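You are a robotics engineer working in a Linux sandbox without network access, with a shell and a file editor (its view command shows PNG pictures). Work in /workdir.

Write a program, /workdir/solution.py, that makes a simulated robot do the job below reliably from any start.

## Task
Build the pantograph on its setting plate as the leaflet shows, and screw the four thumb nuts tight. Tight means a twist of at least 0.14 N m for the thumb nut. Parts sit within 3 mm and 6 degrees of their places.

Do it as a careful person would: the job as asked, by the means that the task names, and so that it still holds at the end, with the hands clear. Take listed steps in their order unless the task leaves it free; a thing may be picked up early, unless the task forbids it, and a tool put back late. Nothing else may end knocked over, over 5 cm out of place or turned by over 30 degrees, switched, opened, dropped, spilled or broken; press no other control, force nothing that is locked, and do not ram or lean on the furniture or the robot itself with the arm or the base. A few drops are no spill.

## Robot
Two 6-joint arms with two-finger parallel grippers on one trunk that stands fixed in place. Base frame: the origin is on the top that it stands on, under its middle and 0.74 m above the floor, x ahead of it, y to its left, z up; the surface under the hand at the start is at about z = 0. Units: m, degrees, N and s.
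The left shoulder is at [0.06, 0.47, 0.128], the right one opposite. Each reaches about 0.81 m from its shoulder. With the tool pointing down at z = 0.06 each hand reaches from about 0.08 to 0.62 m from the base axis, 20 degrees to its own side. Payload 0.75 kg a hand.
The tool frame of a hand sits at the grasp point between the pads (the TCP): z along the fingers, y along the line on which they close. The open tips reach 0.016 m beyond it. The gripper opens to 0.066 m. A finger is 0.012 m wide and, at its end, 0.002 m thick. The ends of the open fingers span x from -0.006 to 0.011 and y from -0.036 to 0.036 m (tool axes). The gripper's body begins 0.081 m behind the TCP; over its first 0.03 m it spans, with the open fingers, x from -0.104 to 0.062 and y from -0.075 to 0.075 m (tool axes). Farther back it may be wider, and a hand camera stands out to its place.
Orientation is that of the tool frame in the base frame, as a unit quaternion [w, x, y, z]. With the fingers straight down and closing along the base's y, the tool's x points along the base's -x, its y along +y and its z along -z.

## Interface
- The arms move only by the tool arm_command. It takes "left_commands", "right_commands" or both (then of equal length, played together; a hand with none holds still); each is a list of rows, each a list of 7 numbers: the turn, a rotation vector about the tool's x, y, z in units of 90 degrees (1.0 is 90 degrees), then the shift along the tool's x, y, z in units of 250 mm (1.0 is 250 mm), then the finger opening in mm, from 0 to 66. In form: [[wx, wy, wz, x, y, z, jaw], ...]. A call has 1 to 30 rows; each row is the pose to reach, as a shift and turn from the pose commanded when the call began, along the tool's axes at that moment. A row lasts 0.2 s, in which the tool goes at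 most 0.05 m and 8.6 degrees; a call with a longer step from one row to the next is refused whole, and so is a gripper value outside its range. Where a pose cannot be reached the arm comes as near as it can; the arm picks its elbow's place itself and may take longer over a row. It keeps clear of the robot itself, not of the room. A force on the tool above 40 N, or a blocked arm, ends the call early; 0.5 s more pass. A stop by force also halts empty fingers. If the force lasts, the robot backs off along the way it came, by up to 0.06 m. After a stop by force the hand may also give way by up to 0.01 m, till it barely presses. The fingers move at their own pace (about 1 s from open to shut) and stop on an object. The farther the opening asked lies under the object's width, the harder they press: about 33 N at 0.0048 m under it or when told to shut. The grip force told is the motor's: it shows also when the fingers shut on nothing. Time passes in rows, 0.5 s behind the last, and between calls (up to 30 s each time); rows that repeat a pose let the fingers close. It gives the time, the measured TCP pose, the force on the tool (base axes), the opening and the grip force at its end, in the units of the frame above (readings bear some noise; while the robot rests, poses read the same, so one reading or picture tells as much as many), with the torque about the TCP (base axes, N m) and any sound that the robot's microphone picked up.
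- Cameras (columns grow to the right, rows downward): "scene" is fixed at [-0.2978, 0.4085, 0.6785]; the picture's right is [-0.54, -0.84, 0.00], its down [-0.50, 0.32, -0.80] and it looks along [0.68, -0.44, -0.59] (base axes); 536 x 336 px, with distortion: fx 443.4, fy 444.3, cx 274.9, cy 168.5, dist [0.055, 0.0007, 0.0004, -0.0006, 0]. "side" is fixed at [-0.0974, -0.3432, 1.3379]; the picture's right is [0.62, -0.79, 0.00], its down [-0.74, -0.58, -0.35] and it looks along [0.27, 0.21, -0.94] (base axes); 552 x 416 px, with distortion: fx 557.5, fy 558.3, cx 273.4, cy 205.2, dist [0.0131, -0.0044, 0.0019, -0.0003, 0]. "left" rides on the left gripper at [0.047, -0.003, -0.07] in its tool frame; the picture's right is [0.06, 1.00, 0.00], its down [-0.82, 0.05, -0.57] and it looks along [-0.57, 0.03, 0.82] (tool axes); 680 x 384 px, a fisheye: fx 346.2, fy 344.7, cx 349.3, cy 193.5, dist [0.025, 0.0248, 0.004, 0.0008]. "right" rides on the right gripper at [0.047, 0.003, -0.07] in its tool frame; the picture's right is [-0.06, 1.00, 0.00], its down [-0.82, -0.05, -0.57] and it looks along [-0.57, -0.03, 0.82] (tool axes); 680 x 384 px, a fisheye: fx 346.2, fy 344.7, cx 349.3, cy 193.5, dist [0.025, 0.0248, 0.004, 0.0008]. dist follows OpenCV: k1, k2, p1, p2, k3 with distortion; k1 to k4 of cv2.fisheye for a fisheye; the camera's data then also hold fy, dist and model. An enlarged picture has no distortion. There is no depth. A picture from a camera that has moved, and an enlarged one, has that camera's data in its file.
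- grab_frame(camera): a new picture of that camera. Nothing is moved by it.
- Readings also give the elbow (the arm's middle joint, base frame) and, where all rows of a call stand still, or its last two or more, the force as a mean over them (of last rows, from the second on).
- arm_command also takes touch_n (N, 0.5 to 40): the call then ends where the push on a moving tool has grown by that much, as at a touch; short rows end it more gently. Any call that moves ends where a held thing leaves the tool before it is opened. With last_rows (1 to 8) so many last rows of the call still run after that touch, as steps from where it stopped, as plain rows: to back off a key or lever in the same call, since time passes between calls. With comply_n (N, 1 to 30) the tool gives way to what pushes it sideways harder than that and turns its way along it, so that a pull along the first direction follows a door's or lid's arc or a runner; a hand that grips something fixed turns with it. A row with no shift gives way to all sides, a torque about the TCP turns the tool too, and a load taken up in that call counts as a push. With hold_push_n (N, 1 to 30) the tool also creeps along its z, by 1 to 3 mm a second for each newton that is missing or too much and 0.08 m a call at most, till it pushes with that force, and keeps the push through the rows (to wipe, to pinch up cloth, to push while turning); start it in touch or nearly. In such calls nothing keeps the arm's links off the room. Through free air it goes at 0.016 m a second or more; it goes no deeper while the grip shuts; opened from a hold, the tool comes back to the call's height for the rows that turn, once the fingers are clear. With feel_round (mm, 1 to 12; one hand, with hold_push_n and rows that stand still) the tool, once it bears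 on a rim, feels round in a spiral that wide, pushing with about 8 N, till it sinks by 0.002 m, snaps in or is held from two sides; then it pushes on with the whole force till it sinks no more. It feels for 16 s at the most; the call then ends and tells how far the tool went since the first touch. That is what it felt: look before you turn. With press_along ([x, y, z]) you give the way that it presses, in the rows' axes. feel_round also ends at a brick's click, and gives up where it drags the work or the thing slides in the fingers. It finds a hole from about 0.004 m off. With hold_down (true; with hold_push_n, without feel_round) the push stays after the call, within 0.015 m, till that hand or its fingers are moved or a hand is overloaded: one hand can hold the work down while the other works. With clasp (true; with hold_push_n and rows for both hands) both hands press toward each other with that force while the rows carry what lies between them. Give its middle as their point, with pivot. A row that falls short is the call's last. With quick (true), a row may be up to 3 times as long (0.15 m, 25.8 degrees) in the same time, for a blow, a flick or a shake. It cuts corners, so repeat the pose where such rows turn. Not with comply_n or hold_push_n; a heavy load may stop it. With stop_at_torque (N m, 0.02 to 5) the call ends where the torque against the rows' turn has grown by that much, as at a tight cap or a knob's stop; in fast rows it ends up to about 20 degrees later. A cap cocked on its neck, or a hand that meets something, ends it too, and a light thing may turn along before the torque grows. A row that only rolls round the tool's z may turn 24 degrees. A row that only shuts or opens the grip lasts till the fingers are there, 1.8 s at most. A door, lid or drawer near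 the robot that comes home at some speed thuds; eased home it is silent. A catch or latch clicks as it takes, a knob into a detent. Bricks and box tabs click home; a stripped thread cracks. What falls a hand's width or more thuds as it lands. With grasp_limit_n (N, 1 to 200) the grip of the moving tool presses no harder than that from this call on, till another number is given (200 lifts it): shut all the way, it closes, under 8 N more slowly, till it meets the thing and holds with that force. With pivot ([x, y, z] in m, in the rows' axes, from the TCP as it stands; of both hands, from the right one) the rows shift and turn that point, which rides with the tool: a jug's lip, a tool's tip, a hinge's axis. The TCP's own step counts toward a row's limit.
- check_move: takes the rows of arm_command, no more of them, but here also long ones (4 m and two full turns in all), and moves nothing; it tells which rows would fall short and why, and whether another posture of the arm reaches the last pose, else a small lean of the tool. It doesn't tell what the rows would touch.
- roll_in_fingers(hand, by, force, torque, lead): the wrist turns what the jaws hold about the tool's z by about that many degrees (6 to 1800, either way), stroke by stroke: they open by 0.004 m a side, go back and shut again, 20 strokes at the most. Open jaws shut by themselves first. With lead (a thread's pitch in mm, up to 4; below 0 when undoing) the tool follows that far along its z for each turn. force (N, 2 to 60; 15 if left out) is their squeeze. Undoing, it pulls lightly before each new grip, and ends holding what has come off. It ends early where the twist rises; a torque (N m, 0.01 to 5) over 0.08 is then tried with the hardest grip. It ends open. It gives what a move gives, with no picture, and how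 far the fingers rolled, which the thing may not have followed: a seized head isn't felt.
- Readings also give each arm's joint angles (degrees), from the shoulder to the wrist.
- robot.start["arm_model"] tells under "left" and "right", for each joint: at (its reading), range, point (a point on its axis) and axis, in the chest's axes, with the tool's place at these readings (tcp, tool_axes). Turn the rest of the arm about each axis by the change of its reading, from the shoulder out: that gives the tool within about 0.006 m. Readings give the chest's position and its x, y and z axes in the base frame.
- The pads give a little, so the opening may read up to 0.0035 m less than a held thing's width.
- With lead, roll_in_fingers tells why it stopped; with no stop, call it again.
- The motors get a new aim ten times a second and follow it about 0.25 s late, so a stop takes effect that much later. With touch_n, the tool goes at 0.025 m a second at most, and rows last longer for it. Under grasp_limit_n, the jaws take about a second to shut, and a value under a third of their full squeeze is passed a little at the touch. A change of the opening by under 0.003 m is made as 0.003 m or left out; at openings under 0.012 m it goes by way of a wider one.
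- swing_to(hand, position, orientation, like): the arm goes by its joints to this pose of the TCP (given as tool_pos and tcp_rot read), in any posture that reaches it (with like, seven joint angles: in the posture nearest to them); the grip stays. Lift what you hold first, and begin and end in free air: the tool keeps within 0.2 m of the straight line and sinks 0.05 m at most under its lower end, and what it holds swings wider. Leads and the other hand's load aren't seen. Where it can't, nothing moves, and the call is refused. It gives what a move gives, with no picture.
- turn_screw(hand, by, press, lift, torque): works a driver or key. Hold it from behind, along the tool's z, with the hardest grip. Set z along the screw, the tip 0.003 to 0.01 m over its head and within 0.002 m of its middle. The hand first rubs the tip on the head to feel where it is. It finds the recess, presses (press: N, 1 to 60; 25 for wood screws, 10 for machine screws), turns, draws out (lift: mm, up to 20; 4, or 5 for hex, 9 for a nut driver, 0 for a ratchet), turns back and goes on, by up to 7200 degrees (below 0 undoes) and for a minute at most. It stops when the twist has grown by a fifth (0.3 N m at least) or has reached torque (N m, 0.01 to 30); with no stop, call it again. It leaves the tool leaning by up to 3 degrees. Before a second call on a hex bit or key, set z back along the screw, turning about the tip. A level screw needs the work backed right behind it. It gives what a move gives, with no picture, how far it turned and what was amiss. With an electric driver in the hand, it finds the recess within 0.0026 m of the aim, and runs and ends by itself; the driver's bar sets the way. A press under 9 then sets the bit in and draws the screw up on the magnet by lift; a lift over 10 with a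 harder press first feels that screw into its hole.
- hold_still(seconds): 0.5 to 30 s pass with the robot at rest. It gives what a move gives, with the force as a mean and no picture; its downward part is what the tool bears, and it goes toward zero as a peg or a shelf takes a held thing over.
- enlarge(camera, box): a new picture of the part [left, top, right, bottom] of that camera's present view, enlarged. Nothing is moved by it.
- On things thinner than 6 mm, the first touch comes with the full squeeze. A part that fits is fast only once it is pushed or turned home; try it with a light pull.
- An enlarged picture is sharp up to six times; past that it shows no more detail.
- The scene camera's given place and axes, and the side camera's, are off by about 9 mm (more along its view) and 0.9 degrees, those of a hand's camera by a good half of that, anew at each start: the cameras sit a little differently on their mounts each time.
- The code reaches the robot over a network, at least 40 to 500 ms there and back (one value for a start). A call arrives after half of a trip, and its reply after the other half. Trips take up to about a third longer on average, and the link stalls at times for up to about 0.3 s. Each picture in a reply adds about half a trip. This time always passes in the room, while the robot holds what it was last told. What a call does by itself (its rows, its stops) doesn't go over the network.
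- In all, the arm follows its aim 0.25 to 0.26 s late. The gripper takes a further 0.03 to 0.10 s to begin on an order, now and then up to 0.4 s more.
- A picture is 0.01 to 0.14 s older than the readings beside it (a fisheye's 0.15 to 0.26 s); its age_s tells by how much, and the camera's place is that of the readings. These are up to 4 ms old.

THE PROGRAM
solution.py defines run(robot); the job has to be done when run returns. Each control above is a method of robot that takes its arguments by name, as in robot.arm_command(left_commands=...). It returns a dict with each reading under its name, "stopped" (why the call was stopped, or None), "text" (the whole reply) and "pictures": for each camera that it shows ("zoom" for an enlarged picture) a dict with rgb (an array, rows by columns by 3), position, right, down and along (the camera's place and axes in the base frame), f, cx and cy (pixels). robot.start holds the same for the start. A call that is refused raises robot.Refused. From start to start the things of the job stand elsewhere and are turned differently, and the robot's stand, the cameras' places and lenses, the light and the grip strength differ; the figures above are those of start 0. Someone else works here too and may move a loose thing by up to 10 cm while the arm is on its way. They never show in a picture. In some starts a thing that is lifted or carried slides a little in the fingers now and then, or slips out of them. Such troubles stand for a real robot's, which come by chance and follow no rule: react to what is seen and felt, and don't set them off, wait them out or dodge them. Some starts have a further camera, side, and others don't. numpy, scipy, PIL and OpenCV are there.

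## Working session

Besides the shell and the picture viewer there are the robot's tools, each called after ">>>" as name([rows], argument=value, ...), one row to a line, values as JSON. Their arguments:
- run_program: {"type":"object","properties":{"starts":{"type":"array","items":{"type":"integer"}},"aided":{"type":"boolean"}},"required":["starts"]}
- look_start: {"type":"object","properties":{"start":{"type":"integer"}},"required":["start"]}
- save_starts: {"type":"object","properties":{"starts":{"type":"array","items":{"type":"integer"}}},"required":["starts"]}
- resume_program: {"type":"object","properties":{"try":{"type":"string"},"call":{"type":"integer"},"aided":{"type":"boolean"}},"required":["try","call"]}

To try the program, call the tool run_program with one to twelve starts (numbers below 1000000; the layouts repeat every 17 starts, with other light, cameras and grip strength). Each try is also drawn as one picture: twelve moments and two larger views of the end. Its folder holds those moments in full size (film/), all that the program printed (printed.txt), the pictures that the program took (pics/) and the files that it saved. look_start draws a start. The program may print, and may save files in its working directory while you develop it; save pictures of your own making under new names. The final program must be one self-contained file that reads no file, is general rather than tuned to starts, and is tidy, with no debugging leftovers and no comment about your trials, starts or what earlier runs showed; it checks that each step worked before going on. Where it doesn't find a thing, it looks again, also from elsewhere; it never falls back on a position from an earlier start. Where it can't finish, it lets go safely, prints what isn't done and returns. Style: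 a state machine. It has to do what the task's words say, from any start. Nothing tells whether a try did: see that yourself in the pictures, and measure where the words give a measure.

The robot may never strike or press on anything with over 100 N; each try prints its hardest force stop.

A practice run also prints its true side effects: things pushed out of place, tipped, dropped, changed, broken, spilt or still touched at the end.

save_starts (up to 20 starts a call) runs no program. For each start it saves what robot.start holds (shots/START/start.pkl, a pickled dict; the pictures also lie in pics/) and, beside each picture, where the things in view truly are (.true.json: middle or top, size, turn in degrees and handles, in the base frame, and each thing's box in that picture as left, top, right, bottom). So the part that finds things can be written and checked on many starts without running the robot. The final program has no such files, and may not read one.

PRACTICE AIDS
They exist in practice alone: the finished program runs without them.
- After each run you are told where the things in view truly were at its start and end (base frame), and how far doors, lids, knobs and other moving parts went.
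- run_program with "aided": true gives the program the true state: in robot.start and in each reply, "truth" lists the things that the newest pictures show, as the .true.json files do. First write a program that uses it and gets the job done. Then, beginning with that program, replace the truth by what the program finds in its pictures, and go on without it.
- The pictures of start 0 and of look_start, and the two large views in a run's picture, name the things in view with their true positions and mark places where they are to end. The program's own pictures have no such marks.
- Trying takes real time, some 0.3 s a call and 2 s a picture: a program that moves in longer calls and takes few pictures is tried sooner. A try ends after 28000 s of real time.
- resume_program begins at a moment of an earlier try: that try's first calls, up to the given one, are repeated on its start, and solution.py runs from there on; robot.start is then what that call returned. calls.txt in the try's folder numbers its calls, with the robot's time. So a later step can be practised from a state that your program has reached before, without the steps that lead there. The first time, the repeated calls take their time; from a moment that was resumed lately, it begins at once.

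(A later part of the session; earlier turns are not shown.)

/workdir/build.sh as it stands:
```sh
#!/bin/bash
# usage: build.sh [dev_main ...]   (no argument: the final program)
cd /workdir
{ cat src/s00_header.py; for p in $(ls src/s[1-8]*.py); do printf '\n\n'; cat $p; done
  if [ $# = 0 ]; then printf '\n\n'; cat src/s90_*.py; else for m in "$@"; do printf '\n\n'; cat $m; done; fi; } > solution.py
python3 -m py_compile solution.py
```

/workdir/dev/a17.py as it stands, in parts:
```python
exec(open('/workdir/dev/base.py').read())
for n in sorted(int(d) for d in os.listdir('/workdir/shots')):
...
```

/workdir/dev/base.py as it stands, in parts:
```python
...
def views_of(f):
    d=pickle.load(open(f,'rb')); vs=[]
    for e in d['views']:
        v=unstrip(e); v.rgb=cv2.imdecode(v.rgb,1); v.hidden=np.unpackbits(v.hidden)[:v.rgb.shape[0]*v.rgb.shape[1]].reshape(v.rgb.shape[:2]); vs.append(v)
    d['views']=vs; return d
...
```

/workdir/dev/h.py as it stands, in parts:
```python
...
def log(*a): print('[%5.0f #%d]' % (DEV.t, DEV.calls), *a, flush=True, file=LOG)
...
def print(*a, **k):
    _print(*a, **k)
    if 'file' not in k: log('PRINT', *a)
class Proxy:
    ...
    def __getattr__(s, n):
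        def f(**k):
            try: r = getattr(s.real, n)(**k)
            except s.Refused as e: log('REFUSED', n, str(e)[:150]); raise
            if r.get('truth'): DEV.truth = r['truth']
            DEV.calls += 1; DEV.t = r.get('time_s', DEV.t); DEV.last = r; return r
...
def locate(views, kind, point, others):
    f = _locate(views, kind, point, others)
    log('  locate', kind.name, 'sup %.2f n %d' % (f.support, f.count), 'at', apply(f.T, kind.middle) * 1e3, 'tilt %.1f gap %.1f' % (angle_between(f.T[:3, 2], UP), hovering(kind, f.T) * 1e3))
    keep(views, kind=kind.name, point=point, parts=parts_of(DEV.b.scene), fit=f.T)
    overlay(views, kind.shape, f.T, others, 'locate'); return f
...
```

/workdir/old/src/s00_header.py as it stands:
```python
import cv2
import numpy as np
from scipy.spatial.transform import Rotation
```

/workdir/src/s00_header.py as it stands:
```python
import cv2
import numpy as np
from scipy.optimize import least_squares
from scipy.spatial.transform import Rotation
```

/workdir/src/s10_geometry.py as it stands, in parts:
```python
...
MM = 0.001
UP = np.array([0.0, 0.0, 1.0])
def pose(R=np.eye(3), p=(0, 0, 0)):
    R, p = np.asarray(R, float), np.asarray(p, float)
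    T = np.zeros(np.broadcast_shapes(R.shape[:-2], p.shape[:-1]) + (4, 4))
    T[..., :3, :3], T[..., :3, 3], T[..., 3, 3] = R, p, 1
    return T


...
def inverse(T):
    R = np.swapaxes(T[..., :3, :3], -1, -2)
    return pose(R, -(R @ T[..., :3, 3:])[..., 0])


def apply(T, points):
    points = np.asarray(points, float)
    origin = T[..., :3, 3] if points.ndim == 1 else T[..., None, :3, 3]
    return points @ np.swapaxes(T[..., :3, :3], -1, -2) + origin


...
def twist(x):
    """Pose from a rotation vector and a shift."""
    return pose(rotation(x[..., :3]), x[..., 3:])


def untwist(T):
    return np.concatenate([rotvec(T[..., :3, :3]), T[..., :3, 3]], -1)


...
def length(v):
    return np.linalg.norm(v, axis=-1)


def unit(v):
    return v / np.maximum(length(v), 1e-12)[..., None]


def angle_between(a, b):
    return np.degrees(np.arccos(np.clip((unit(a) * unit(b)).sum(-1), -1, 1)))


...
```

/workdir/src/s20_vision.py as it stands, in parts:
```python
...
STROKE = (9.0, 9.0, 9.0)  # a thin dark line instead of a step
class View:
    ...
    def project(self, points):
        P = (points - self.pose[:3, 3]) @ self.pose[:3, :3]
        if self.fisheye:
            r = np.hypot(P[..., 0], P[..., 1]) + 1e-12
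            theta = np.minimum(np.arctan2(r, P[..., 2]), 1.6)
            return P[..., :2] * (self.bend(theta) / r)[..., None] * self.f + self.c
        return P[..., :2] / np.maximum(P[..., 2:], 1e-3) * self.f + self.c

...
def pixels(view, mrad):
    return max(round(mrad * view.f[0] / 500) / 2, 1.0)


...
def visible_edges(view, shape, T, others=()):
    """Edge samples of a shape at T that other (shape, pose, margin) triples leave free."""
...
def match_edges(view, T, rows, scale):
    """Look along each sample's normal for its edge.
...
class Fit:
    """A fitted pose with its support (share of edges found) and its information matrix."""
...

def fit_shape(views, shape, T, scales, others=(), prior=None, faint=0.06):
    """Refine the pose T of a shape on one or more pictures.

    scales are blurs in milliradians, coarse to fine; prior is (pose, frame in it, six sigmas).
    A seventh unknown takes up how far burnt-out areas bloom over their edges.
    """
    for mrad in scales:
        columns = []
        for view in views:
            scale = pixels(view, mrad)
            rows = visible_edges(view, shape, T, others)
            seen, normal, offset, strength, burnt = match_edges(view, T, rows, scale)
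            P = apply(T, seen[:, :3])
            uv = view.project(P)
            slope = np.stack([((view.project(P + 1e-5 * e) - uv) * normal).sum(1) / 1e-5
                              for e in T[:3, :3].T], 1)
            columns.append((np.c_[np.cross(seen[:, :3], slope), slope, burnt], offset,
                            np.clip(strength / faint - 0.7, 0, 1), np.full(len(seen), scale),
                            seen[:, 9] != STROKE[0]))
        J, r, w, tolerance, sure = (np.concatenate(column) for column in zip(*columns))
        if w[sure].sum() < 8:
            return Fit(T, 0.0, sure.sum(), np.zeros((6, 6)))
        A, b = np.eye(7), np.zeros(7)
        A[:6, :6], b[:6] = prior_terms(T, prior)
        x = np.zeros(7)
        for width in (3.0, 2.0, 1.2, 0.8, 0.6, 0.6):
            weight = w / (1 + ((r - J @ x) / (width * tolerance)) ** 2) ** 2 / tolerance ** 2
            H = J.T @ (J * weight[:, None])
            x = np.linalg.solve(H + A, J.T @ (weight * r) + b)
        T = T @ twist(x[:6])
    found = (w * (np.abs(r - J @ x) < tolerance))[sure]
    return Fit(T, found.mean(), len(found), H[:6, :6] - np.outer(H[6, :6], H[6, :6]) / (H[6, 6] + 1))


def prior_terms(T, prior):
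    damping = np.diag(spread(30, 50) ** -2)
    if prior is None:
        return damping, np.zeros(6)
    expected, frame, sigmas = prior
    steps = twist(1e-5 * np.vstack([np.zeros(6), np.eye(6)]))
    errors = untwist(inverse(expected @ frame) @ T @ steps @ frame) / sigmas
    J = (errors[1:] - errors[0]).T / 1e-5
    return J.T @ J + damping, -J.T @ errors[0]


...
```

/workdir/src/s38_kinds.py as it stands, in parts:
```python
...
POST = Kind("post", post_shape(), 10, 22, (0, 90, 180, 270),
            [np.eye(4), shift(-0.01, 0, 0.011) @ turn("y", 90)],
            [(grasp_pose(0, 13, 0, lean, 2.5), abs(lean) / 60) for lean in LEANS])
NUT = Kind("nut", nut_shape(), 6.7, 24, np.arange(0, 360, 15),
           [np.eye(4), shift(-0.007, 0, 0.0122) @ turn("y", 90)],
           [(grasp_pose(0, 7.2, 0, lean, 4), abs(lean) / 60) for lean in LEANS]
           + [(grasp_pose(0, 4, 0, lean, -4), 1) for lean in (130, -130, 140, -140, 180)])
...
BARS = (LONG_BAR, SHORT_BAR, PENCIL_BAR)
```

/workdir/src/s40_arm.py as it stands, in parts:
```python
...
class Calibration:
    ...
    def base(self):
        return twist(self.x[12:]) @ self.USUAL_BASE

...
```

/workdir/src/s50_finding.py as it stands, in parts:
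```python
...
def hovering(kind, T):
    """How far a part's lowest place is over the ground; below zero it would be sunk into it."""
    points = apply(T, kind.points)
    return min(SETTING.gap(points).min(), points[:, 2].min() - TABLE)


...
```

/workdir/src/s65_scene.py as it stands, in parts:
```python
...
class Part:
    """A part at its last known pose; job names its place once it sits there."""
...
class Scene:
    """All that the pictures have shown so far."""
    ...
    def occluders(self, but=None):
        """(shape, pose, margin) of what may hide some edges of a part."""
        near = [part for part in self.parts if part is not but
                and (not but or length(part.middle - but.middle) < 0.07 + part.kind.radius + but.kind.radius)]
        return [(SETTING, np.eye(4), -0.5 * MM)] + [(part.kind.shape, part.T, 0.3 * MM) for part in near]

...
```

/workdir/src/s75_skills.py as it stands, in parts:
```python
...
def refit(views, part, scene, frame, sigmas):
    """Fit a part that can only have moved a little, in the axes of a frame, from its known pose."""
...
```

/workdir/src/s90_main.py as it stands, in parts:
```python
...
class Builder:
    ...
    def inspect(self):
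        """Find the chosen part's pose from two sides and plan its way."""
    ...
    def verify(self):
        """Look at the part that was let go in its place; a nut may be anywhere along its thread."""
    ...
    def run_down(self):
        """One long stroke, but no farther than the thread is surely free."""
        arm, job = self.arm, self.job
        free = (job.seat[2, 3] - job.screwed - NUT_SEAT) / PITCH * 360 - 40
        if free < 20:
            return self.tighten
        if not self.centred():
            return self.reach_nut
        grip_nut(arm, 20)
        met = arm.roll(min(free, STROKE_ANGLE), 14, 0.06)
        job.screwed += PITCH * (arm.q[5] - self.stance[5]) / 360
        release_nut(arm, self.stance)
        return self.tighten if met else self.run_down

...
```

```bash
cd /workdir; ./lg "" 420 | grep -A2 -B1 "draw \|MET\|PRINT" | cut -c1-400; ./lg | grep " roll " | cut -c12-80 | paste - - | head -20; ./lg | grep "n 186"
```

```text
[ 738 #481] true [([0.337, -0.032, 0.051], -149.0, 0)]
[ 748 #492] draw [-0.3 -0.1 2.6] -> [-0.5 0.8 2.6] 12:0.07/23.1 21:0.03/23.1 33:0.04/23.1 45:0.04/23.1 56:0.09/23.1 65:0.12/23.1 72:0.21/23.1 74:0.23/23.1 77:0.22/23.1 79:0.27/23.1
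[ 754 #498] held ['0.280', '0.261', '0.281', '0.272', '0.292', '0.262']
[ 758 #501] verify nut C right w 36.3
--
[ 960 #611] true [([0.337, -0.032, 0.051], 135.0, 0), ([0.419, 0.044, 0.051], -79.0, 0)]
[ 969 #621] draw [0.9 0. 4. ] -> [ 0.8 -0.2 3.9] 12:0.05/23.1 22:0.00/23.1 35:0.01/23.1 47:0.02/23.1 58:0.09/23.1 67:0.19/23.1 70:0.22/23.1 73:0.25/23.1 75:0.27/23.1
[ 975 #627] held ['0.254', '0.264', '0.305', '0.265', '0.264', '0.274']
[ 979 #630] verify nut B left w 36.3
--
[ 1068 #695] true [([0.337, -0.032, 0.051], 135.0, 0), ([0.252, 0.041, 0.055], -43.0, 0), ([0.419, 0.044, 0.051], -153.0, 0)]
[ 1075 #697] roll [ 0.2 -0.2 3.1] -> [-0.7 1.9 5.6] by 290 MET w 23.4 23.4 g 19.6 Mz 0.0 -0.05 
[ 1077 #699] tighten nut D right w 36.3
[ 1082 #701] refit nut sup 0.78 n 93 moved [ 0.18 -0.14 0.33] [-0.27 0.45 0. ]
[ 1082 #701] true [([0.336, -0.032, 0.051], 136.0, 0), ([0.252, 0.041, 0.054], 28.0, 0), ([0.419, 0.044, 0.051], -153.0, 0)]
[ 1109 #730] draw [0.4 0.4 4.2] -> [0. 0.5 4.4] 12:0.00/21.9 24:0.09/21.9 32:0.06/21.9 43:0.03/21.9 55:0.04/21.9 66:0.07/21.9 77:0.05/21.9 87:0.05/21.9 98:0.06/21.9 109:0.03/21.9 121:0.05/21.9 131:0.03/21.9 143:0.06/21.9 154:0.04/21.9 165:0.03/21.9 177:0.03/21.9 189:0.01/21.9 201:0.04/21.9 213:0.05/21.9 224:0.03/21.9 236:0.06/21.9 246:0.04/21.9 258:0.02/21.9 270:0.05/21.9 281:0.02/21.9 293:0.05/21
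[ 1110 #732] run_down nut D right w 35.7
[ 1115 #734] refit nut sup 0.76 n 93 moved [ 0.01 -0.05 0.31] [-0.45 0.39 -0. ]
[ 1115 #734] true [([0.337, -0.032, 0.051], 136.0, 0), ([0.252, 0.041, 0.054], 67.0, 0), ([0.419, 0.044, 0.051], -153.0, 0)]
[ 1122 #736] roll [-0.1 -0. 2.7] -> [-0.7 0.8 6.6] by 283 MET w 21.9 21.9 g 17.4 Mz 0.01 -0.05 
[ 1124 #738] tighten nut D right w 36.0
[ 1129 #740] refit nut sup 0.82 n 93 moved [ 0.32 -0.04 0.29] [-0.34 0.32 -0. ]
[ 1129 #740] true [([0.337, -0.032, 0.051], 136.0, 0), ([0.253, 0.041, 0.053], 142.0, 0), ([0.419, 0.044, 0.051], -153.0, 0)]
[ 1156 #769] draw [0.1 0.3 3.7] -> [-0.3 0.3 4.3] 12:0.04/22.8 23:0.07/22.8 33:0.04/22.8 44:0.04/22.8 56:0.07/22.8 66:0.04/22.8 77:0.05/22.8 89:-0.00/22.8 100:0.05/22.8 112:0.05/22.8 122:0.02/22.8 135:0.01/22.8 147:0.03/22.8 158:0.01/22.8 170:0.04/22.8 182:0.07/22.8 192:0.02/22.8 204:0.08/22.8 214:0.04/22.8 225:0.03/22.8 237:0.05/22.8 248:0.01/22.8 260:-0.01/22.8 272:0.05/22.8 283:0.03/22.8 295:0.
[ 1158 #771] run_down nut D right w 35.7
[ 1162 #773] refit nut sup 0.82 n 93 moved [-0.49 -0.42 0.31] [-0.08 0.12 0. ]
--
[ 1196 #785] true [([0.337, -0.033, 0.051], 136.0, 0), ([0.252, 0.041, 0.051], -37.0, 0), ([0.419, 0.044, 0.051], -153.0, 0)]
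[ 1205 #794] draw [ 0.4 -0.1 3.1] -> [-0.8 0.1 4.7] 11:0.01/22.8 23:0.08/22.8 33:0.04/22.8 44:0.07/22.5 53:0.13/21.6 60:0.19/21.6 64:0.20/21.6 67:0.28/21.6
[ 1211 #800] held ['0.242', '0.282', '0.262', '0.233', '0.262', '0.243']
[ 1215 #803] verify nut D right w 35.7
--
[ 1385 #896] true [([0.337, -0.033, 0.051], 136.0, 0), ([0.334, 0.117, 0.051], 28.0, 0), ([0.253, 0.041, 0.051], -89.0, 0), ([0.419, 0.043, 0.051], -152.0, 0)]
[ 1392 #903] draw [ 0.5 -1. 3.6] -> [ 0.2 -1.2 3.5] 11:0.10/21.6 21:-0.01/21.6 32:-0.01/21.6 44:0.03/21.6 55:0.12/21.6 62:0.28/21.6
[ 1398 #909] held ['0.270', '0.279', '0.289', '0.280', '0.269', '0.248']
[ 1402 #912] verify nut A left w 35.7
--
[ 1409 #917] retire nut A left w 65.7
[ 1412 #918] PRINT The pantograph is built and its nuts are tight.
[ 1412 #918] end; cpu 24
 roll [-0.1 -0.3 2.7] -> [-1.2 1.3 3.9] by 308 w 23.4 21.9 g 19.3 Mz 	 roll [-0.9 -0.5 2.4] -> [-0.2 1. 2.4] by 308 w 22.5 21.9 g 17.0 Mz 0
 roll [-0.2 -0.5 2.6] -> [-0.6 0. 2. ] by 308 w 23.1 22.8 g 17.9 Mz 0	 roll [-1.1 -0.4 2.2] -> [0.4 0.3 1.7] by 307 w 23.4 23.4 g 18.8 Mz 0
 roll [-1. -0.7 2.5] -> [-0.2 0.8 3.8] by 307 w 23.4 23.4 g 18.9 Mz 0	 roll [-0.7 0.2 2.4] -> [-0.4 0.1 2.2] by 308 w 23.1 21.9 g 18.1 Mz -
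 roll [-0.1 0.6 2. ] -> [-0.4 0.2 2.2] by 252 w 21.9 21.9 g 17.8 Mz 0	 roll [0.1 0.3 3.9] -> [0.3 0.3 4.6] by 307 w 23.4 23.1 g 19.3 Mz 0.0
 roll [0.8 0.2 4.3] -> [ 0.7 -0.4 5.4] by 308 w 21.9 21.9 g 18.7 Mz 0	 roll [0.3 0. 5.6] -> [0.5 0.1 6.6] by 308 w 22.2 21.9 g 17.5 Mz 0.03
 roll [ 0.9 -0.2 4.4] -> [0.1 0.1 4.5] by 307 w 23.1 23.1 g 19.5 Mz -	 roll [ 0.6 -0.1 4.2] -> [ 0.5 -0.4 3.7] by 308 w 23.4 23.4 g 18.9 Mz
 roll [ 0.6 -0. 4.3] -> [ 0.6 -0.3 5. ] by 307 w 23.4 23.4 g 18.8 Mz 	 roll [ 0.4 -0.5 4.5] -> [0.8 0.2 4.6] by 251 w 21.9 21.9 g 18.6 Mz 0
] roll [ 0.2 -0.5 3.9] -> [-0.2 0.1 4. ] by 308 w 23.4 23.4 g 19.3 Mz	] roll [ 0.2 -0.2 3.1] -> [-0.7 1.9 5.6] by 290 MET w 23.4 23.4 g 19.
] roll [-0.1 -0. 2.7] -> [-0.7 0.8 6.6] by 283 MET w 21.9 21.9 g 17.4	] roll [ 0.7 -0.1 4. ] -> [0.3 1.4 4.5] by 308 w 23.4 23.4 g 19.1 Mz 
] roll [0.5 0.7 4.5] -> [-0.6 1.1 5.3] by 280 w 21.9 21.9 g 18.9 Mz 0	] roll [ 0.9 -1.5 3.7] -> [ 0.6 -0.5 3.7] by 307 w 23.4 23.4 g 19.6 M
] roll [ 0.9 -0.3 3.7] -> [ 0.2 -0.3 3.9] by 308 w 23.4 23.4 g 19.5 M	] roll [ 1.1 -1.4 3.8] -> [ 0.5 -0.4 3.5] by 308 w 21.9 21.9 g 18.4 M
] roll [ 0.9 -1.4 3.7] -> [ 0.6 -0.4 3.6] by 308 w 22.2 21.9 g 18.4 M	] roll [ 1.2 -1.2 3.7] -> [ 0.9 -0.6 3.6] by 307 w 22.5 22.2 g 18.0 M
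] roll [ 0.8 -1.7 3.7] -> [ 0.4 -0.3 3.6] by 308 w 22.8 22.8 g 17.4 M	] roll [ 0.8 -0.6 3.6] -> [ 0.4 -0.4 3.5] by 252 w 23.4 23.4 g 17.4 M
[ 571 #395] locate nut sup 0.81 n 186 at [ -92.32 -374.37 -5.06] tilt 1.3 gap 0.1
[ 606 #424] refit nut sup 0.83 n 186 moved [-0.03 -0.09 0.07] [-0.3 -2.16 0. ]
[ 765 #506] refit nut sup 0.77 n 186 moved [-0.11 0.31 -0.02] [1.55 0.78 0. ]
[ 774 #512] locate nut sup 0.69 n 186 at [ 68.94 -202.76 -4.78] tilt 2.1 gap 0.3
[ 809 #542] refit nut sup 0.85 n 186 moved [-0.7 0.19 0.59] [-0.07 1.59 0. ]
[ 986 #635] refit nut sup 0.77 n 186 moved [-0.23 -0.21 0.09] [-0.96 -1.59 -0. ]
[ 1000 #643] locate nut sup 0.77 n 186 at [ 26.69 -383.67 -5.22] tilt 2.7 gap -0.2
[ 1039 #676] refit nut sup 0.61 n 186 moved [-0.16 -1.77 0.63] [-1.61 -1.67 -0. ]
[ 1222 #808] refit nut sup 0.55 n 186 moved [ 1. -0.39 0.18] [-0.56 -1.15 -0. ]
[ 1260 #838] refit nut sup 0.83 n 186 moved [0.32 0.11 0.2 ] [ 0.61 1.3 -0. ]
[ 1409 #917] refit nut sup 0.78 n 186 moved [-0.07 -0.3 0.06] [-1.04 -0.17 -0. ]
```

```bash
cd /workdir
cp src/s20_vision.py old/s20_before_slack.py
python3 - <<'EOF'
s=open('src/s20_vision.py').read()
a=s.index('def fit_shape'); b=s.index('def prior_terms')
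s=s[:a]+'''def fit_shape(views, shape, T, scales, others=(), prior=None, faint=0.06):
    """Refine the pose T of a shape on one or more pictures.

    scales are blurs in milliradians, coarse to fine; prior is (pose, frame in it, six sigmas).
    Two more unknowns take up how far burnt-out areas bloom over their edges, and by how many
    millimetres the sight lines of the first and the last picture pass each other.
    """
    apart = unit(np.cross(*[view.pose[:3, 3] - T[:3, 3] for view in (views[0], views[-1])])) * MM
    skews, miss = np.linspace(-0.5, 0.5, len(views))[:, None] * apart, 0.0
    for mrad in scales:
        columns = []
        for view, skew in zip(views, skews):
            scale, there = pixels(view, mrad), pose(p=miss * skew) @ T
            rows = visible_edges(view, shape, T, others)
            seen, normal, offset, strength, burnt = match_edges(view, there, rows, scale)
            P = apply(there, seen[:, :3])
            uv = view.project(P)
            slope = np.stack([((view.project(P + 1e-5 * e) - uv) * normal).sum(1) / 1e-5
                              for e in T[:3, :3].T], 1)
            columns.append((np.c_[np.cross(seen[:, :3], slope), slope, burnt, slope @ (skew @ T[:3, :3])],
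                            offset, np.clip(strength / faint - 0.7, 0, 1), np.full(len(seen), scale),
                            seen[:, 9] != STROKE[0]))
        J, r, w, tolerance, sure = (np.concatenate(column) for column in zip(*columns))
        if w[sure].sum() < 8:
            return Fit(T, 0.0, sure.sum(), np.zeros((6, 6)))
        A, b = np.eye(8), np.r_[np.zeros(7), -miss]
        A[:6, :6], b[:6] = prior_terms(T, prior)
        x = np.zeros(8)
        for width in (3.0, 2.0, 1.2, 0.8, 0.6, 0.6):
            weight = w / (1 + ((r - J @ x) / (width * tolerance)) ** 2) ** 2 / tolerance ** 2
            H = J.T @ (J * weight[:, None])
            x = np.linalg.solve(H + A, J.T @ (weight * r) + b)
        T, miss = T @ twist(x[:6]), miss + x[7]
    found = (w * (np.abs(r - J @ x) < tolerance))[sure]
    return Fit(T, found.mean(), len(found), H[:6, :6] - np.outer(H[6, :6], H[6, :6]) / (H[6, 6] + 1))


'''+s[b:]
open('src/s20_vision.py','w').write(s)
s=open('src/s90_main.py').read()
s=s.replace("14, 0.06)","14, 0.1)")
open('src/s90_main.py','w').write(s)
EOF
cat > dev/a18.py <<'EOF'
exec(open('/workdir/dev/base.py').read())
new=fit_shape
src=open('/workdir/old/s20_before_slack.py').read(); exec(src[src.index('def fit_shape'):src.index('def prior_terms')]); old=fit_shape
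K={k.name:k for k in (POST,NUT)+BARS}
def scene_of(d,kind,p):
    sc=Scene(); sc.parts=[Part(K[n],T) for n,T,j in d['parts']]
    return sc,min((q for q in sc.parts if q.kind is kind),key=lambda q:length(q.middle-p))
for f in sorted(glob.glob('/workdir/runs/0[23][14]*/v*verify.pkl')+glob.glob('/workdir/runs/018*/v*verify.pkl')+glob.glob('/workdir/runs/018*/v*inspect.pkl')+glob.glob('/workdir/runs/031*/v*inspect.pkl')):
    d=views_of(f); kind=K[d['kind']]; out=''
    for fit_shape in (old,new):
        if 'point' in d:
            sc,part=scene_of(d,kind,d['point']); fit=locate(d['views'],kind,d['point'],sc.occluders(part))
            out+=' | sup %.2f tilt %.1f gap %.1f'%(fit.support,angle_between(fit.T[:3,2],UP),hovering(kind,fit.T)*1e3)
        else:
            sc,part=scene_of(d,kind,apply(d['T'],kind.middle)); part.T=d['T']; fit=refit(d['views'],part,sc,d['frame'],d['sigmas']); x=untwist(inverse(d['T'])@fit.T)
            out+=' | sup %.2f %s %s'%(fit.support,(x[3:]*1e3).round(1),np.degrees(x[:3]).round(1))
    print(f[14:17],f[-17:-4],kind.name,len(d['views']),out)
EOF
python3 dev/a18.py
```

```text
018 /v0097_verify post 2  | sup 0.73 [-0.5  0.3 -0. ] [ 0.7  0.3 -0.1] | sup 0.74 [-0.4  0.3 -0.1] [ 0.4  0.3 -0. ]
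018 v0103_inspect post 2  | sup 0.77 tilt 0.3 gap 0.9 | sup 0.79 tilt 0.4 gap 0.6
018 /v0135_verify post 2  | sup 0.64 [ 0.5  0.2 -0.2] [ 0.3 -0.1  0.2] | sup 0.64 [ 0.1  0.2 -0. ] [0.4 0.1 0.5]
018 v0141_inspect post 2  | sup 0.71 tilt 1.2 gap 0.7 | sup 0.83 tilt 0.3 gap 1.0
018 /v0175_verify post 2  | sup 0.69 [-0.3 -0.4 -0.4] [0.2 0.1 0. ] | sup 0.68 [-0.3 -0.4 -0.4] [0.2 0.1 0. ]
018 v0181_inspect post 2  | sup 0.55 tilt 0.8 gap -0.2 | sup 0.78 tilt 0.5 gap 0.1
018 /v0215_verify post 2  | sup 0.66 [-0.  -0.2 -0.3] [-0.4  0.3  0.1] | sup 0.66 [-0.  -0.2 -0.3] [-0.4  0.3  0.1]
024 /v0255_verify long bar 2  | sup 0.92 [-0.4  0.3 -0. ] [-0.4  0.  -0. ] | sup 0.92 [-0.4  0.3 -0.1] [-0.3  0.  -0. ]
024 /v0295_verify short bar 2  | sup 0.82 [-0.   0.6  0.1] [ 1.3 -0.2 -0.1] | sup 0.83 [-0.1  0.6  0.1] [ 0.8 -0.2 -0.1]
024 /v0346_verify short bar 2  | sup 0.69 [-0.1  0.1  0.5] [-3.4 -0.4 -0.1] | sup 0.70 [-0.1  0.1  0.4] [-2.  -0.4 -0.1]
024 /v0387_verify pencil bar 2  | sup 0.88 [-0.3 -0.7  0. ] [ 0.2  0.3 -0.1] | sup 0.88 [-0.3 -0.7  0. ] [ 0.3  0.3 -0.1]
031 v0395_inspect nut 2  | sup 0.81 tilt 1.3 gap 0.1 | sup 0.91 tilt 0.6 gap 0.3
031 /v0424_verify nut 2  | sup 0.83 [-0.  -0.1  0.1] [-0.3 -2.2  0. ] | sup 0.84 [-0.2  0.   0. ] [ 0.4 -1.1 -0. ]
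031 /v0506_verify nut 2  | sup 0.77 [-0.1  0.3 -0. ] [1.6 0.8 0. ] | sup 0.78 [-0.1  0.3 -0. ] [1.4 0.9 0. ]
031 v0512_inspect nut 2  | sup 0.69 tilt 2.1 gap 0.3 | sup 0.91 tilt 1.3 gap 0.5
031 /v0542_verify nut 2  | sup 0.85 [-0.7  0.2  0.6] [-0.1  1.6  0. ] | sup 0.87 [-0.7  0.2  0.5] [-0.1  1.6  0. ]
031 /v0635_verify nut 2  | sup 0.77 [-0.2 -0.2  0.1] [-1.  -1.6 -0. ] | sup 0.80 [-0.3 -0.1  0.1] [-0.4 -0.9 -0. ]
031 v0643_inspect nut 2  | sup 0.77 tilt 2.7 gap -0.2 | sup 0.92 tilt 0.7 gap 0.2
031 /v0676_verify nut 2  | sup 0.61 [-0.2 -1.8  0.6] [-1.6 -1.7 -0. ] | sup 0.83 [ 0.  -1.5  0.6] [-1.7 -0.5  0. ]
031 /v0808_verify nut 2  | sup 0.55 [ 1.  -0.4  0.2] [-0.6 -1.1 -0. ] | sup 0.68 [0.8 0.  0.3] [ 1.9  0.3 -0. ]
031 v0814_inspect nut 2  | sup 0.77 tilt 3.3 gap -0.4 | sup 0.90 tilt 0.6 gap -0.1
031 /v0838_verify nut 2  | sup 0.83 [0.3 0.1 0.2] [ 0.6  1.3 -0. ] | sup 0.84 [0.4 0.1 0.2] [0.6 1.2 0. ]
031 /v0917_verify nut 2  | sup 0.78 [-0.1 -0.3  0.1] [-1.  -0.2 -0. ] | sup 0.78 [-0.  -0.3  0. ] [-1.1 -0.5  0. ]
```

```bash
cd /workdir; python3 - <<'EOF'
s=open('dev/h.py').read()
s=s.replace("            if r.get('truth')","""            for l in r.get('text', '').split('\\n'):
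                if 'sound' in l or 'heard' in l or 'microphone' in l: log('SOUND', l[:150])
            if r.get('truth')""")
open('dev/h.py','w').write(s)
EOF
cat > sm <<'EOF'
#!/usr/bin/env python3
# short summary of dev logs: ./sm PREFIX
import sys,glob,re
pre=sys.argv[1] if len(sys.argv)>1 else sorted(glob.glob('/workdir/runs/*'))[-1].split('/')[-1][:3]
for d in sorted(glob.glob(f'/workdir/runs/{pre}*')):
    print('==',d.split('/')[-1]); out=[]; job=None; line=''
    try: L=open(d+'/log.txt').read().split('\n')
    except OSError: continue
    for l in L:
        m=re.match(r'\[ *(\d+) #(\d+)\] (.*)',l)
        if not m: continue
        t,c,r=m.groups(); w=r.split()
        m2=re.match(r'(\w+) (.*) (left|right) w ',r)
        if m2 and not r.startswith('PRINT'):
            st,j,a=m2.groups()
            if j!=job: out.append(line); job=j; line=f'#{c} {j}:'
            line+={'inspect':' I','pick':' P','carry':'','seat':' S','verify':' V','choose':'','search':f' search#{c}','set_down':' down','reach_nut':' R','run_down':'.','tighten':'T','recover':'','survey':f' survey#{c}'}.get(st,' '+st); state=st
        elif w[0]=='PRINT': line+=f' <#{c} '+' '.join(w[1:])[:75]+'>'
        elif w[0] in('SOUND','REFUSED'): line+=f' <#{c} {r[:60]}>'
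        elif w[0] in('locate','fit_bar') or (w[0]=='refit' and (state=='verify' or float(w[w.index('sup')+1])<.65)): line+=w[w.index('sup')+1][1:]
        elif w[0]=='plan': line+=' '+w[w.index('part')-1][0]+w[w.index('lean')+1]
        elif w[0]=='sink' and state=='seat': line+='s'
        elif w[0]=='draw': line+='('+w[-1].split('/')[0]+')'
        elif w[0]=='end;': line+=f' END {t}s'
    print('\n'.join(x[:int(sys.argv[2]) if len(sys.argv)>2 else 420] for x in out[1:]+[line]))
EOF
chmod +x sm; ./sm 031; ./build.sh src/s90_main.py dev/h.py
```

```text
== 031_start7
#387 nut C: I.81 r0 P Ss V.83 R........T(79:0.27) V.77
#506 nut B: I.69 r20 P Ss V.85 R... R......T(75:0.27) V.77
#635 nut D: I.77 r0 P Ss V.61 R..T(316:0.06).T(319:-0.00)...T(67:0.28) V.55
#808 nut A: I.77 r20 P Ss V.83 R........T(62:0.28) V.78 retire <#918 The pantograph is built and its nuts are tight.> END 1412s
```

>>> run_program(starts=[1,2,3,4])

```text
start 1: the program ran to its end; ended at 2367 s after 1514 calls; force stops 0; side effects: none; picture: runs/032_start1/film.png
truly, at the start (base frame, m): long bar middle [0.371, 0.296, 0.035], turned -4.0 degrees; short bar middle [0.365, 0.201, 0.035], turned -4.0 degrees; pencil bar middle [0.356, 0.249, 0.043], turned -4.0 degrees; short bar middle [0.374, 0.344, 0.035], turned -4.0 degrees; joint post middle [0.331, -0.354, 0.028], turned 119.0 degrees; joint post middle [0.401, -0.478, 0.011], turned 156.0 degrees; joint post middle [0.261, -0.251, 0.028], turned -21.0 degrees; joint post middle [0.38, -0.384, 0.028], turned -125.0 degrees; thumb nut middle [0.17, -0.375, 0.01], turned 27.0 degrees; thumb nut middle [0.19, -0.284, 0.015], turned 45.0 degrees; thumb nut middle [0.469, -0.392, 0.015], turned 122.0 degrees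; thumb nut middle [0.448, -0.344, 0.015], turned -59.0 degrees; setting plate middle [0.35, -0.034, 0.026], turned -94.0 degrees; pantograph board middle [0.35, -0.034, 0.016], turned -94.0 degrees; pantograph leaflet middle [0.625, -0.135, 0.133], turned -94.0 degrees
truly, at the end (base frame, m): long bar middle [0.355, 0.041, 0.035], turned -46.0 degrees; short bar middle [0.306, -0.069, 0.034], turned -46.0 degrees; pencil bar middle [0.345, -0.109, 0.05], turned -142.0 degrees; short bar middle [0.31, 0.006, 0.041], turned 38.0 degrees; joint post middle [0.354, 0.041, 0.034], turned 176.0 degrees; joint post middle [0.267, -0.028, 0.034], turned -5.0 degrees; joint post middle [0.433, -0.039, 0.034], turned -6.0 degrees; joint post middle [0.345, -0.109, 0.034], turned -95.0 degrees; thumb nut middle [0.17, -0.375, 0.009], turned 25.0 degrees; thumb nut middle [0.345, -0.109, 0.051], turned 53.0 degrees; thumb nut middle [0.433, -0.039, 0.051], turned 175.0 degrees; thumb nut middle [0.267, -0.028, 0.051], turned -18.0 degrees
carry: no free way for the right arm
carry: no free way for the right arm
carry: no free way for the right arm
carry: no free way for the right arm
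carry: no free way for the right arm
carry: no free way for the left arm
carry: no free way for the left arm
carry: no free way for the left arm
carry: no free way for the left arm
carry: no free way for the left arm
carry: no free way for the left arm
pick: the nut is no longer where it was
pick: the right arm stopped: stopped (right hand): the arm was blocked (hand on the robot's body); the commanded pose is now the measured one
pick: the right arm stopped: stopped (right hand): the arm was blocked (hand on the robot's body); the commanded pose is now the measured one
pick: the right arm stopped: stopped (right hand): the arm was blocked (hand on the robot's body); the commanded pose is now the measured one
pick: the fingers do not get down beside the nut
pick: the fingers do not get down beside the nut
pick: the fingers do not get down beside the nut
pick: the fingers do not get down beside the nut
pick: the fingers do not get down beside the nut
pick: the right arm stopped: stopped (right hand): the arm was blocked (hand on the robot's body); the commanded pose is now the measured one
pick: the fingers do not get down beside the nut
pick: the fingers do not get down beside the nut
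pick: the right arm stopped: stopped (right hand): the arm was blocked (hand on the robot's body); the commanded pose is now the measured one
pick: the fingers do not get down beside the nut
pick: the fingers do not get down beside the nut
pick: the right arm stopped: stopped (right hand): the arm was blocked (hand on the robot's body); the commanded pose is now the measured one
pick: the fingers do not get down beside the nut
pick: the fingers do not get down beside the nut
pick: the fingers do not get down beside the nut
Not done: nut A

start 2: the program ran to its end; ended at 1033 s after 620 calls; force stops 0; side effects: none; picture: runs/032_start2/film.png
truly, at the start (base frame, m): long bar middle [0.349, 0.346, 0.035], turned -2.0 degrees; short bar middle [0.346, 0.251, 0.035], turned -2.0 degrees; pencil bar middle [0.335, 0.298, 0.043], turned -2.0 degrees; short bar middle [0.351, 0.394, 0.035], turned -2.0 degrees; joint post middle [0.278, -0.371, 0.028], turned 96.0 degrees; joint post middle [0.359, -0.35, 0.028], turned 23.0 degrees; joint post middle [0.408, -0.246, 0.028], turned 132.0 degrees; joint post middle [0.162, -0.367, 0.024], turned 135.0 degrees; thumb nut middle [0.088, -0.244, 0.006], turned -154.0 degrees; thumb nut middle [0.282, -0.324, 0.015], turned -160.0 degrees; thumb nut middle [0.464, -0.313, 0.015], turned -111.0 degrees; thumb nut middle [0.341, -0.264, 0.015], turned -47.0 degrees; setting plate middle [0.338, 0.016, 0.026], turned -92.0 degrees; pantograph board middle [0.338, 0.016, 0.016], turned -92.0 degrees; pantograph leaflet middle [0.618, 0.018, 0.133], turned -92.0 degrees
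truly, at the end (base frame, m): long bar middle [0.362, 0.08, 0.035], turned -48.0 degrees; short bar middle [0.307, -0.027, 0.035], turned -48.0 degrees; pencil bar middle [0.345, -0.07, 0.05], turned -144.0 degrees; short bar middle [0.316, 0.047, 0.042], turned -145.0 degrees; joint post middle [0.344, -0.069, 0.034], turned 173.0 degrees; joint post middle [0.362, 0.08, 0.034], turned 83.0 degrees; joint post middle [0.436, -0.004, 0.034], turned 173.0 degrees; joint post middle [0.27, 0.015, 0.034], turned 84.0 degrees; thumb nut middle [0.088, -0.244, 0.006], turned -154.0 degrees; thumb nut middle [0.282, -0.324, 0.015], turned -160.0 degrees; thumb nut middle [0.436, -0.004, 0.055], turned -67.0 degrees; thumb nut middle [0.344, -0.069, 0.051], turned -26.0 degrees
run_down: the nut is not seen on its stud
verify: the plate is not where it was
verify: the plate is not where it was
verify: the plate is not where it was
verify: the plate is not where it was
verify: the plate is not where it was
verify: the plate is not where it was
verify: the plate is not where it was
verify: the plate is not where it was
verify: the plate is not where it was
verify: the plate is not where it was
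verify: the plate is not where it was
verify: the plate is not where it was
verify: the plate is not where it was
verify: the plate is not where it was
verify: the plate is not where it was
verify: the plate is not where it was
verify: the plate is not where it was
verify: the plate is not where it was
verify: the plate is not where it was
verify: the plate is not where it was
verify: the plate is not where it was
Not done: nut B, nut D, nut A

start 3: the program ran to its end; ended at 1136 s after 776 calls; force stops 0; side effects: none; picture: runs/032_start3/film.png
truly, at the start (base frame, m): long bar middle [0.324, 0.316, 0.035], turned 3.0 degrees; short bar middle [0.328, 0.221, 0.035], turned 3.0 degrees; pencil bar middle [0.314, 0.268, 0.043], turned 3.0 degrees; short bar middle [0.322, 0.364, 0.035], turned 3.0 degrees; joint post middle [0.435, -0.392, 0.028], turned 90.0 degrees; joint post middle [0.199, -0.061, 0.028], turned 101.0 degrees; joint post middle [0.368, -0.337, 0.028], turned 115.0 degrees; joint post middle [0.419, -0.27, 0.028], turned 174.0 degrees; thumb nut middle [0.295, -0.384, 0.015], turned -36.0 degrees; thumb nut middle [0.158, -0.3, 0.006], turned 147.0 degrees; thumb nut middle [0.509, -0.264, 0.008], turned -67.0 degrees; thumb nut middle [0.354, -0.45, 0.006], turned 159.0 degrees; setting plate middle [0.338, -0.013, 0.026], turned -87.0 degrees; pantograph board middle [0.338, -0.013, 0.016], turned -87.0 degrees; pantograph leaflet middle [0.604, 0.007, 0.133], turned -87.0 degrees
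truly, at the end (base frame, m): long bar middle [0.337, 0.061, 0.038], turned -39.0 degrees; short bar middle [0.3, -0.052, 0.036], turned -39.0 degrees; pencil bar middle [0.344, -0.088, 0.053], turned -136.0 degrees; short bar middle [0.297, 0.022, 0.043], turned -136.0 degrees; joint post middle [0.257, -0.017, 0.034], turned -178.0 degrees; joint post middle [0.424, -0.01, 0.04], turned 50.0 degrees; joint post middle [0.337, 0.061, 0.034], turned -178.0 degrees; joint post middle [0.343, -0.088, 0.037], turned -178.0 degrees; thumb nut middle [0.343, -0.088, 0.053], turned 2.0 degrees; thumb nut middle [0.424, -0.01, 0.06], turned -146.0 degrees; thumb nut middle [0.509, -0.264, 0.008], turned -67.0 degrees; thumb nut middle [0.354, -0.45, 0.006], turned 159.0 degrees
tighten: the nut is not seen on its stud
verify: the nut B does not sit in its place
verify: the nut B does not sit in its place
verify: the nut B does not sit in its place
verify: the nut B does not sit in its place
verify: the nut B does not sit in its place
verify: the nut B does not sit in its place
verify: the nut B does not sit in its place
verify: the nut B does not sit in its place
verify: the nut B does not sit in its place
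verify: the nut B does not sit in its place
verify: the nut B does not sit in its place
verify: the nut B does not sit in its place
verify: the nut B does not sit in its place
verify: the nut B does not sit in its place
verify: the nut B does not sit in its place
verify: the nut B does not sit in its place
Not done: nut B, nut D, nut A

start 4: the program ran to its end; ended at 557 s after 343 calls; force stops 0; side effects: none; picture: runs/032_start4/film.png
truly, at the start (base frame, m): long bar middle [0.345, 0.355, 0.035], turned 0.0 degrees; short bar middle [0.345, 0.26, 0.035], turned 0.0 degrees; pencil bar middle [0.333, 0.307, 0.043], turned 0.0 degrees; short bar middle [0.345, 0.403, 0.035], turned 0.0 degrees; joint post middle [0.483, -0.381, 0.028], turned 151.0 degrees; joint post middle [0.167, -0.167, 0.011], turned 178.0 degrees; joint post middle [0.168, -0.111, 0.011], turned 73.0 degrees; joint post middle [0.293, -0.374, 0.028], turned -71.0 degrees; thumb nut middle [0.19, -0.329, 0.01], turned 129.0 degrees; thumb nut middle [0.19, -0.28, 0.009], turned -120.0 degrees; thumb nut middle [0.483, -0.288, 0.015], turned -22.0 degrees; thumb nut middle [0.398, -0.384, 0.015], turned -176.0 degrees; setting plate middle [0.347, 0.025, 0.026], turned -90.0 degrees; pantograph board middle [0.347, 0.025, 0.016], turned -90.0 degrees; pantograph leaflet middle [0.618, 0.02, 0.133], turned -90.0 degrees
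truly, at the end (base frame, m): long bar middle [0.345, 0.355, 0.035], turned 0.0 degrees; short bar middle [0.345, 0.26, 0.035], turned 0.0 degrees; pencil bar middle [0.333, 0.307, 0.043], turned 0.0 degrees; short bar middle [0.345, 0.403, 0.035], turned 0.0 degrees; joint post middle [0.347, 0.1, 0.034], turned -90.0 degrees; joint post middle [0.167, -0.167, 0.011], turned 178.0 degrees; joint post middle [0.168, -0.111, 0.011], turned 73.0 degrees; joint post middle [0.43, 0.025, 0.034], turned 0.0 degrees; thumb nut middle [0.19, -0.329, 0.01], turned 129.0 degrees; thumb nut middle [0.19, -0.28, 0.009], turned -121.0 degrees; thumb nut middle [0.483, -0.288, 0.015], turned -22.0 degrees; thumb nut middle [0.398, -0.384, 0.015], turned -176.0 degrees
inspect: no way to take the post to its place
inspect: no way to take the post to its place
inspect: no way to take the post to its place
inspect: no way to take the post to its place
inspect: no way to take the post to its place
inspect: no way to take the post to its place
inspect: no way to take the post to its place
inspect: no way to take the post to its place
inspect: no way to take the post to its place
inspect: no way to take the post to its place
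inspect: no way to take the post to its place
inspect: no way to take the post to its place
inspect: no way to take the post to its place
inspect: no way to take the post to its place
inspect: no way to take the post to its place
inspect: no way to take the post to its place
inspect: no way to take the post to its place
inspect: no way to take the post to its place
inspect: no way to take the post to its place
inspect: no way to take the post to its place
inspect: no way to take the post to its place
inspect: no way to take the post to its place
inspect: no way to take the post to its place
inspect: no way to take the post to its place
Not done: post C, post D, long bar, short bar D-C, short bar A-D, pencil bar, nut C, nut B, nut D, nut A
```

```bash
cd /workdir; ./sm
```

```text
== 032_start1
#0 : find_plate survey#48
#61 post B: I.78 r0 P Ss V.72
#96 post A: I.78 r5 P Ss V.70
#135 post C: I.71 r0 P Ss V.76
#174 post D: I.77 r40 P.58 <#192 carry: no free way for the right arm> lower I.78 r40 P.56 <#218 carry: no free way for the right arm> lower I search#225 I.76 r40 P.63 <#242 carry: no free way for the right arm> lower I.89 r40 P <#264 carry: no free way for the right arm> lower I search#270 I.78 r50 P.57 <#288 carry: no free way for the right arm> put_away down I.80 r0 P Ss V.71
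#334 long bar: I.92 l0 P Ss V.89
#379 short bar D-C: I.96 l5 P Ss V.98
#415 short bar A-D: I.92 l1 P Ss V.71
#453 pencil bar: I.92 l0 P <#469 carry: no free way for the left arm> lower I.20 search#477 I.94 l0 P <#495 carry: no free way for the left arm> lower I.95 l0 P <#518 carry: no free way for the left arm> lower I.31 search#526 I.92 l0 P <#549 carry: no free way for the left arm> lower I.43 search#559 I.90 l0 P <#577 carry: no free way for the left arm> lower I.94 l0 P <#600 carry: no free way for the left arm> lower I
#681 nut C: I.88 r0 P Ss V.89 R........T(45:0.29) V.80
#792 nut B: I.88 r0 P Ss V.85 R........T(53:0.28) V.81
#899 nut D: I.92 r0 P.00 <#908 pick: the nut is no longer where it was> I search#912 I.89 r0 P Ss V.83 R........T(38:0.28) V.82
#1022 nut A: I.94 r8 P <#1032 REFUSED swing_to it found no way there; nothing moved> <#1035 pick: the right arm stopped: stopped (right hand): the arm was blocked (han> I.91 r8 P <#1048 REFUSED swing_to it found no way there; nothing moved> <#1051 pick: the right arm stopped: stopped (right hand): the arm was blocked (han> I.95 r9 P <#1063 REFUSED swing_to it found no way there; nothing moved> <#1066 pick: the right 
== 032_start2
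#0 : find_plate survey#48
#69 post B: I.80 r10 P Ss V.69
#102 post A: I.74 r20 P Ss V.70
#136 post C: I.75 r0 P Ss V.71
#171 post D: I.82 r27 P Ss V.62
#216 long bar: I.95 l0 P Ss V.94
#260 short bar D-C: I.87 l0 P Ss V.93
#297 short bar A-D: I.95 l1 P Ss V.76
#335 pencil bar: I.91 l26 P Ss V.88
#374 nut C: I.91 r0 P Ss V.87 R........T(78:0.29) V.77
#489 nut B: I.92 r10 P Sss V.89 R...00 <#553 run_down: the nut is not seen on its stud> V <#557 verify: the plate is not where it was> V <#560 verify: the plate is not where it was> V <#563 verify: the plate is not where it was> V <#566 verify: the plate is not where it was> V <#569 verify: the plate is not where it was> V <#572 verify: the plate is not where it was> V <#575 verify: the plate is not where it was> V <
== 032_start3
#0 : find_plate survey#48
#59 post B: I.81 r5 P Ss V.72
#92 post A: I.78 r10 P Ss V.73
#125 post C: I.77 r0 P Ss V.70
#160 post D: I.74 r0 P Ss V.62
#198 long bar: I.92 l0 P Ss V.95
#238 short bar D-C: I.00 l0 P Ss V.93
#272 short bar A-D: I.88 l1 P Ss V.80
#309 pencil bar: I.91 l5 P down I.93 r4 P Ss V.86
#379 nut C: I.98 r0 P Ss V.82 R.... R.....T(96:0.30) V.80
#508 nut B: I.92 r5 P Ss V.90 R. R.. R. R. R.T(205:0.00)..50 R..T.40 <#662 tighten: the nut is not seen on its stud> V.87 <#670 verify: the nut B does not sit in its place> V.89 <#677 verify: the nut B does not sit in its place> V.87 <#684 verify: the nut B does not sit in its place> V.87 <#691 verify: the nut B does not sit in its place> V.88 <#698 verify: the nut B does not sit in its place> V.86 <#705 verify: the 
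== 032_start4
#0 : find_plate survey#49
#69 post B: I.75 r20 P Ss V.66
#103 post A: I.73 r20 P Sss V.77
#154 post C: I.92 <#159 inspect: no way to take the post to its place> I.80 <#167 inspect: no way to take the post to its place> I.92 <#174 inspect: no way to take the post to its place> I.78 <#183 inspect: no way to take the post to its place> I.67 <#190 inspect: no way to take the post to its place> I.72 <#198 inspect: no way to take the post to its place> I.73 <#205 inspect: no way to take the post to its place> I
```

```bash
cd /workdir; ls runs/032_start2 | grep "o05[3-6]"; H=300 ./mont runs/032_start2/o054*.jpg runs/032_start2/o055*.jpg runs/032_start2/o0617*.jpg runs/032_start3/o024[0-5]*inspect*.jpg runs/032_start1/o0908*.jpg; ./lg 032_start2 | sed -n '/#540/,/#561/p' | cut -c1-170
```

```text
o0531_verify_plate.jpg
o0533_verify_plate.jpg
o0533_verify_refit.jpg
o0538_reach_nut_refit.jpg
o0547_run_down_refit.jpg
o0553_run_down_refit.jpg[ WARN:0@0.013] global loadsave.cpp:275 findDecoder imread_('runs/032_start2/o0617*.jpg'): can't open/read file: check file path/integrity
Traceback (most recent call last):
  File "/workdir/./mont", line 6, in <module>
    im=cv2.imread(f); im=cv2.resize(im,None,fx=H/im.shape[0],fy=H/im.shape[0],interpolation=cv2.INTER_AREA)[:H,:W]
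                                                 ^^^^^^^^
AttributeError: 'NoneType' object has no attribute 'shape'
```

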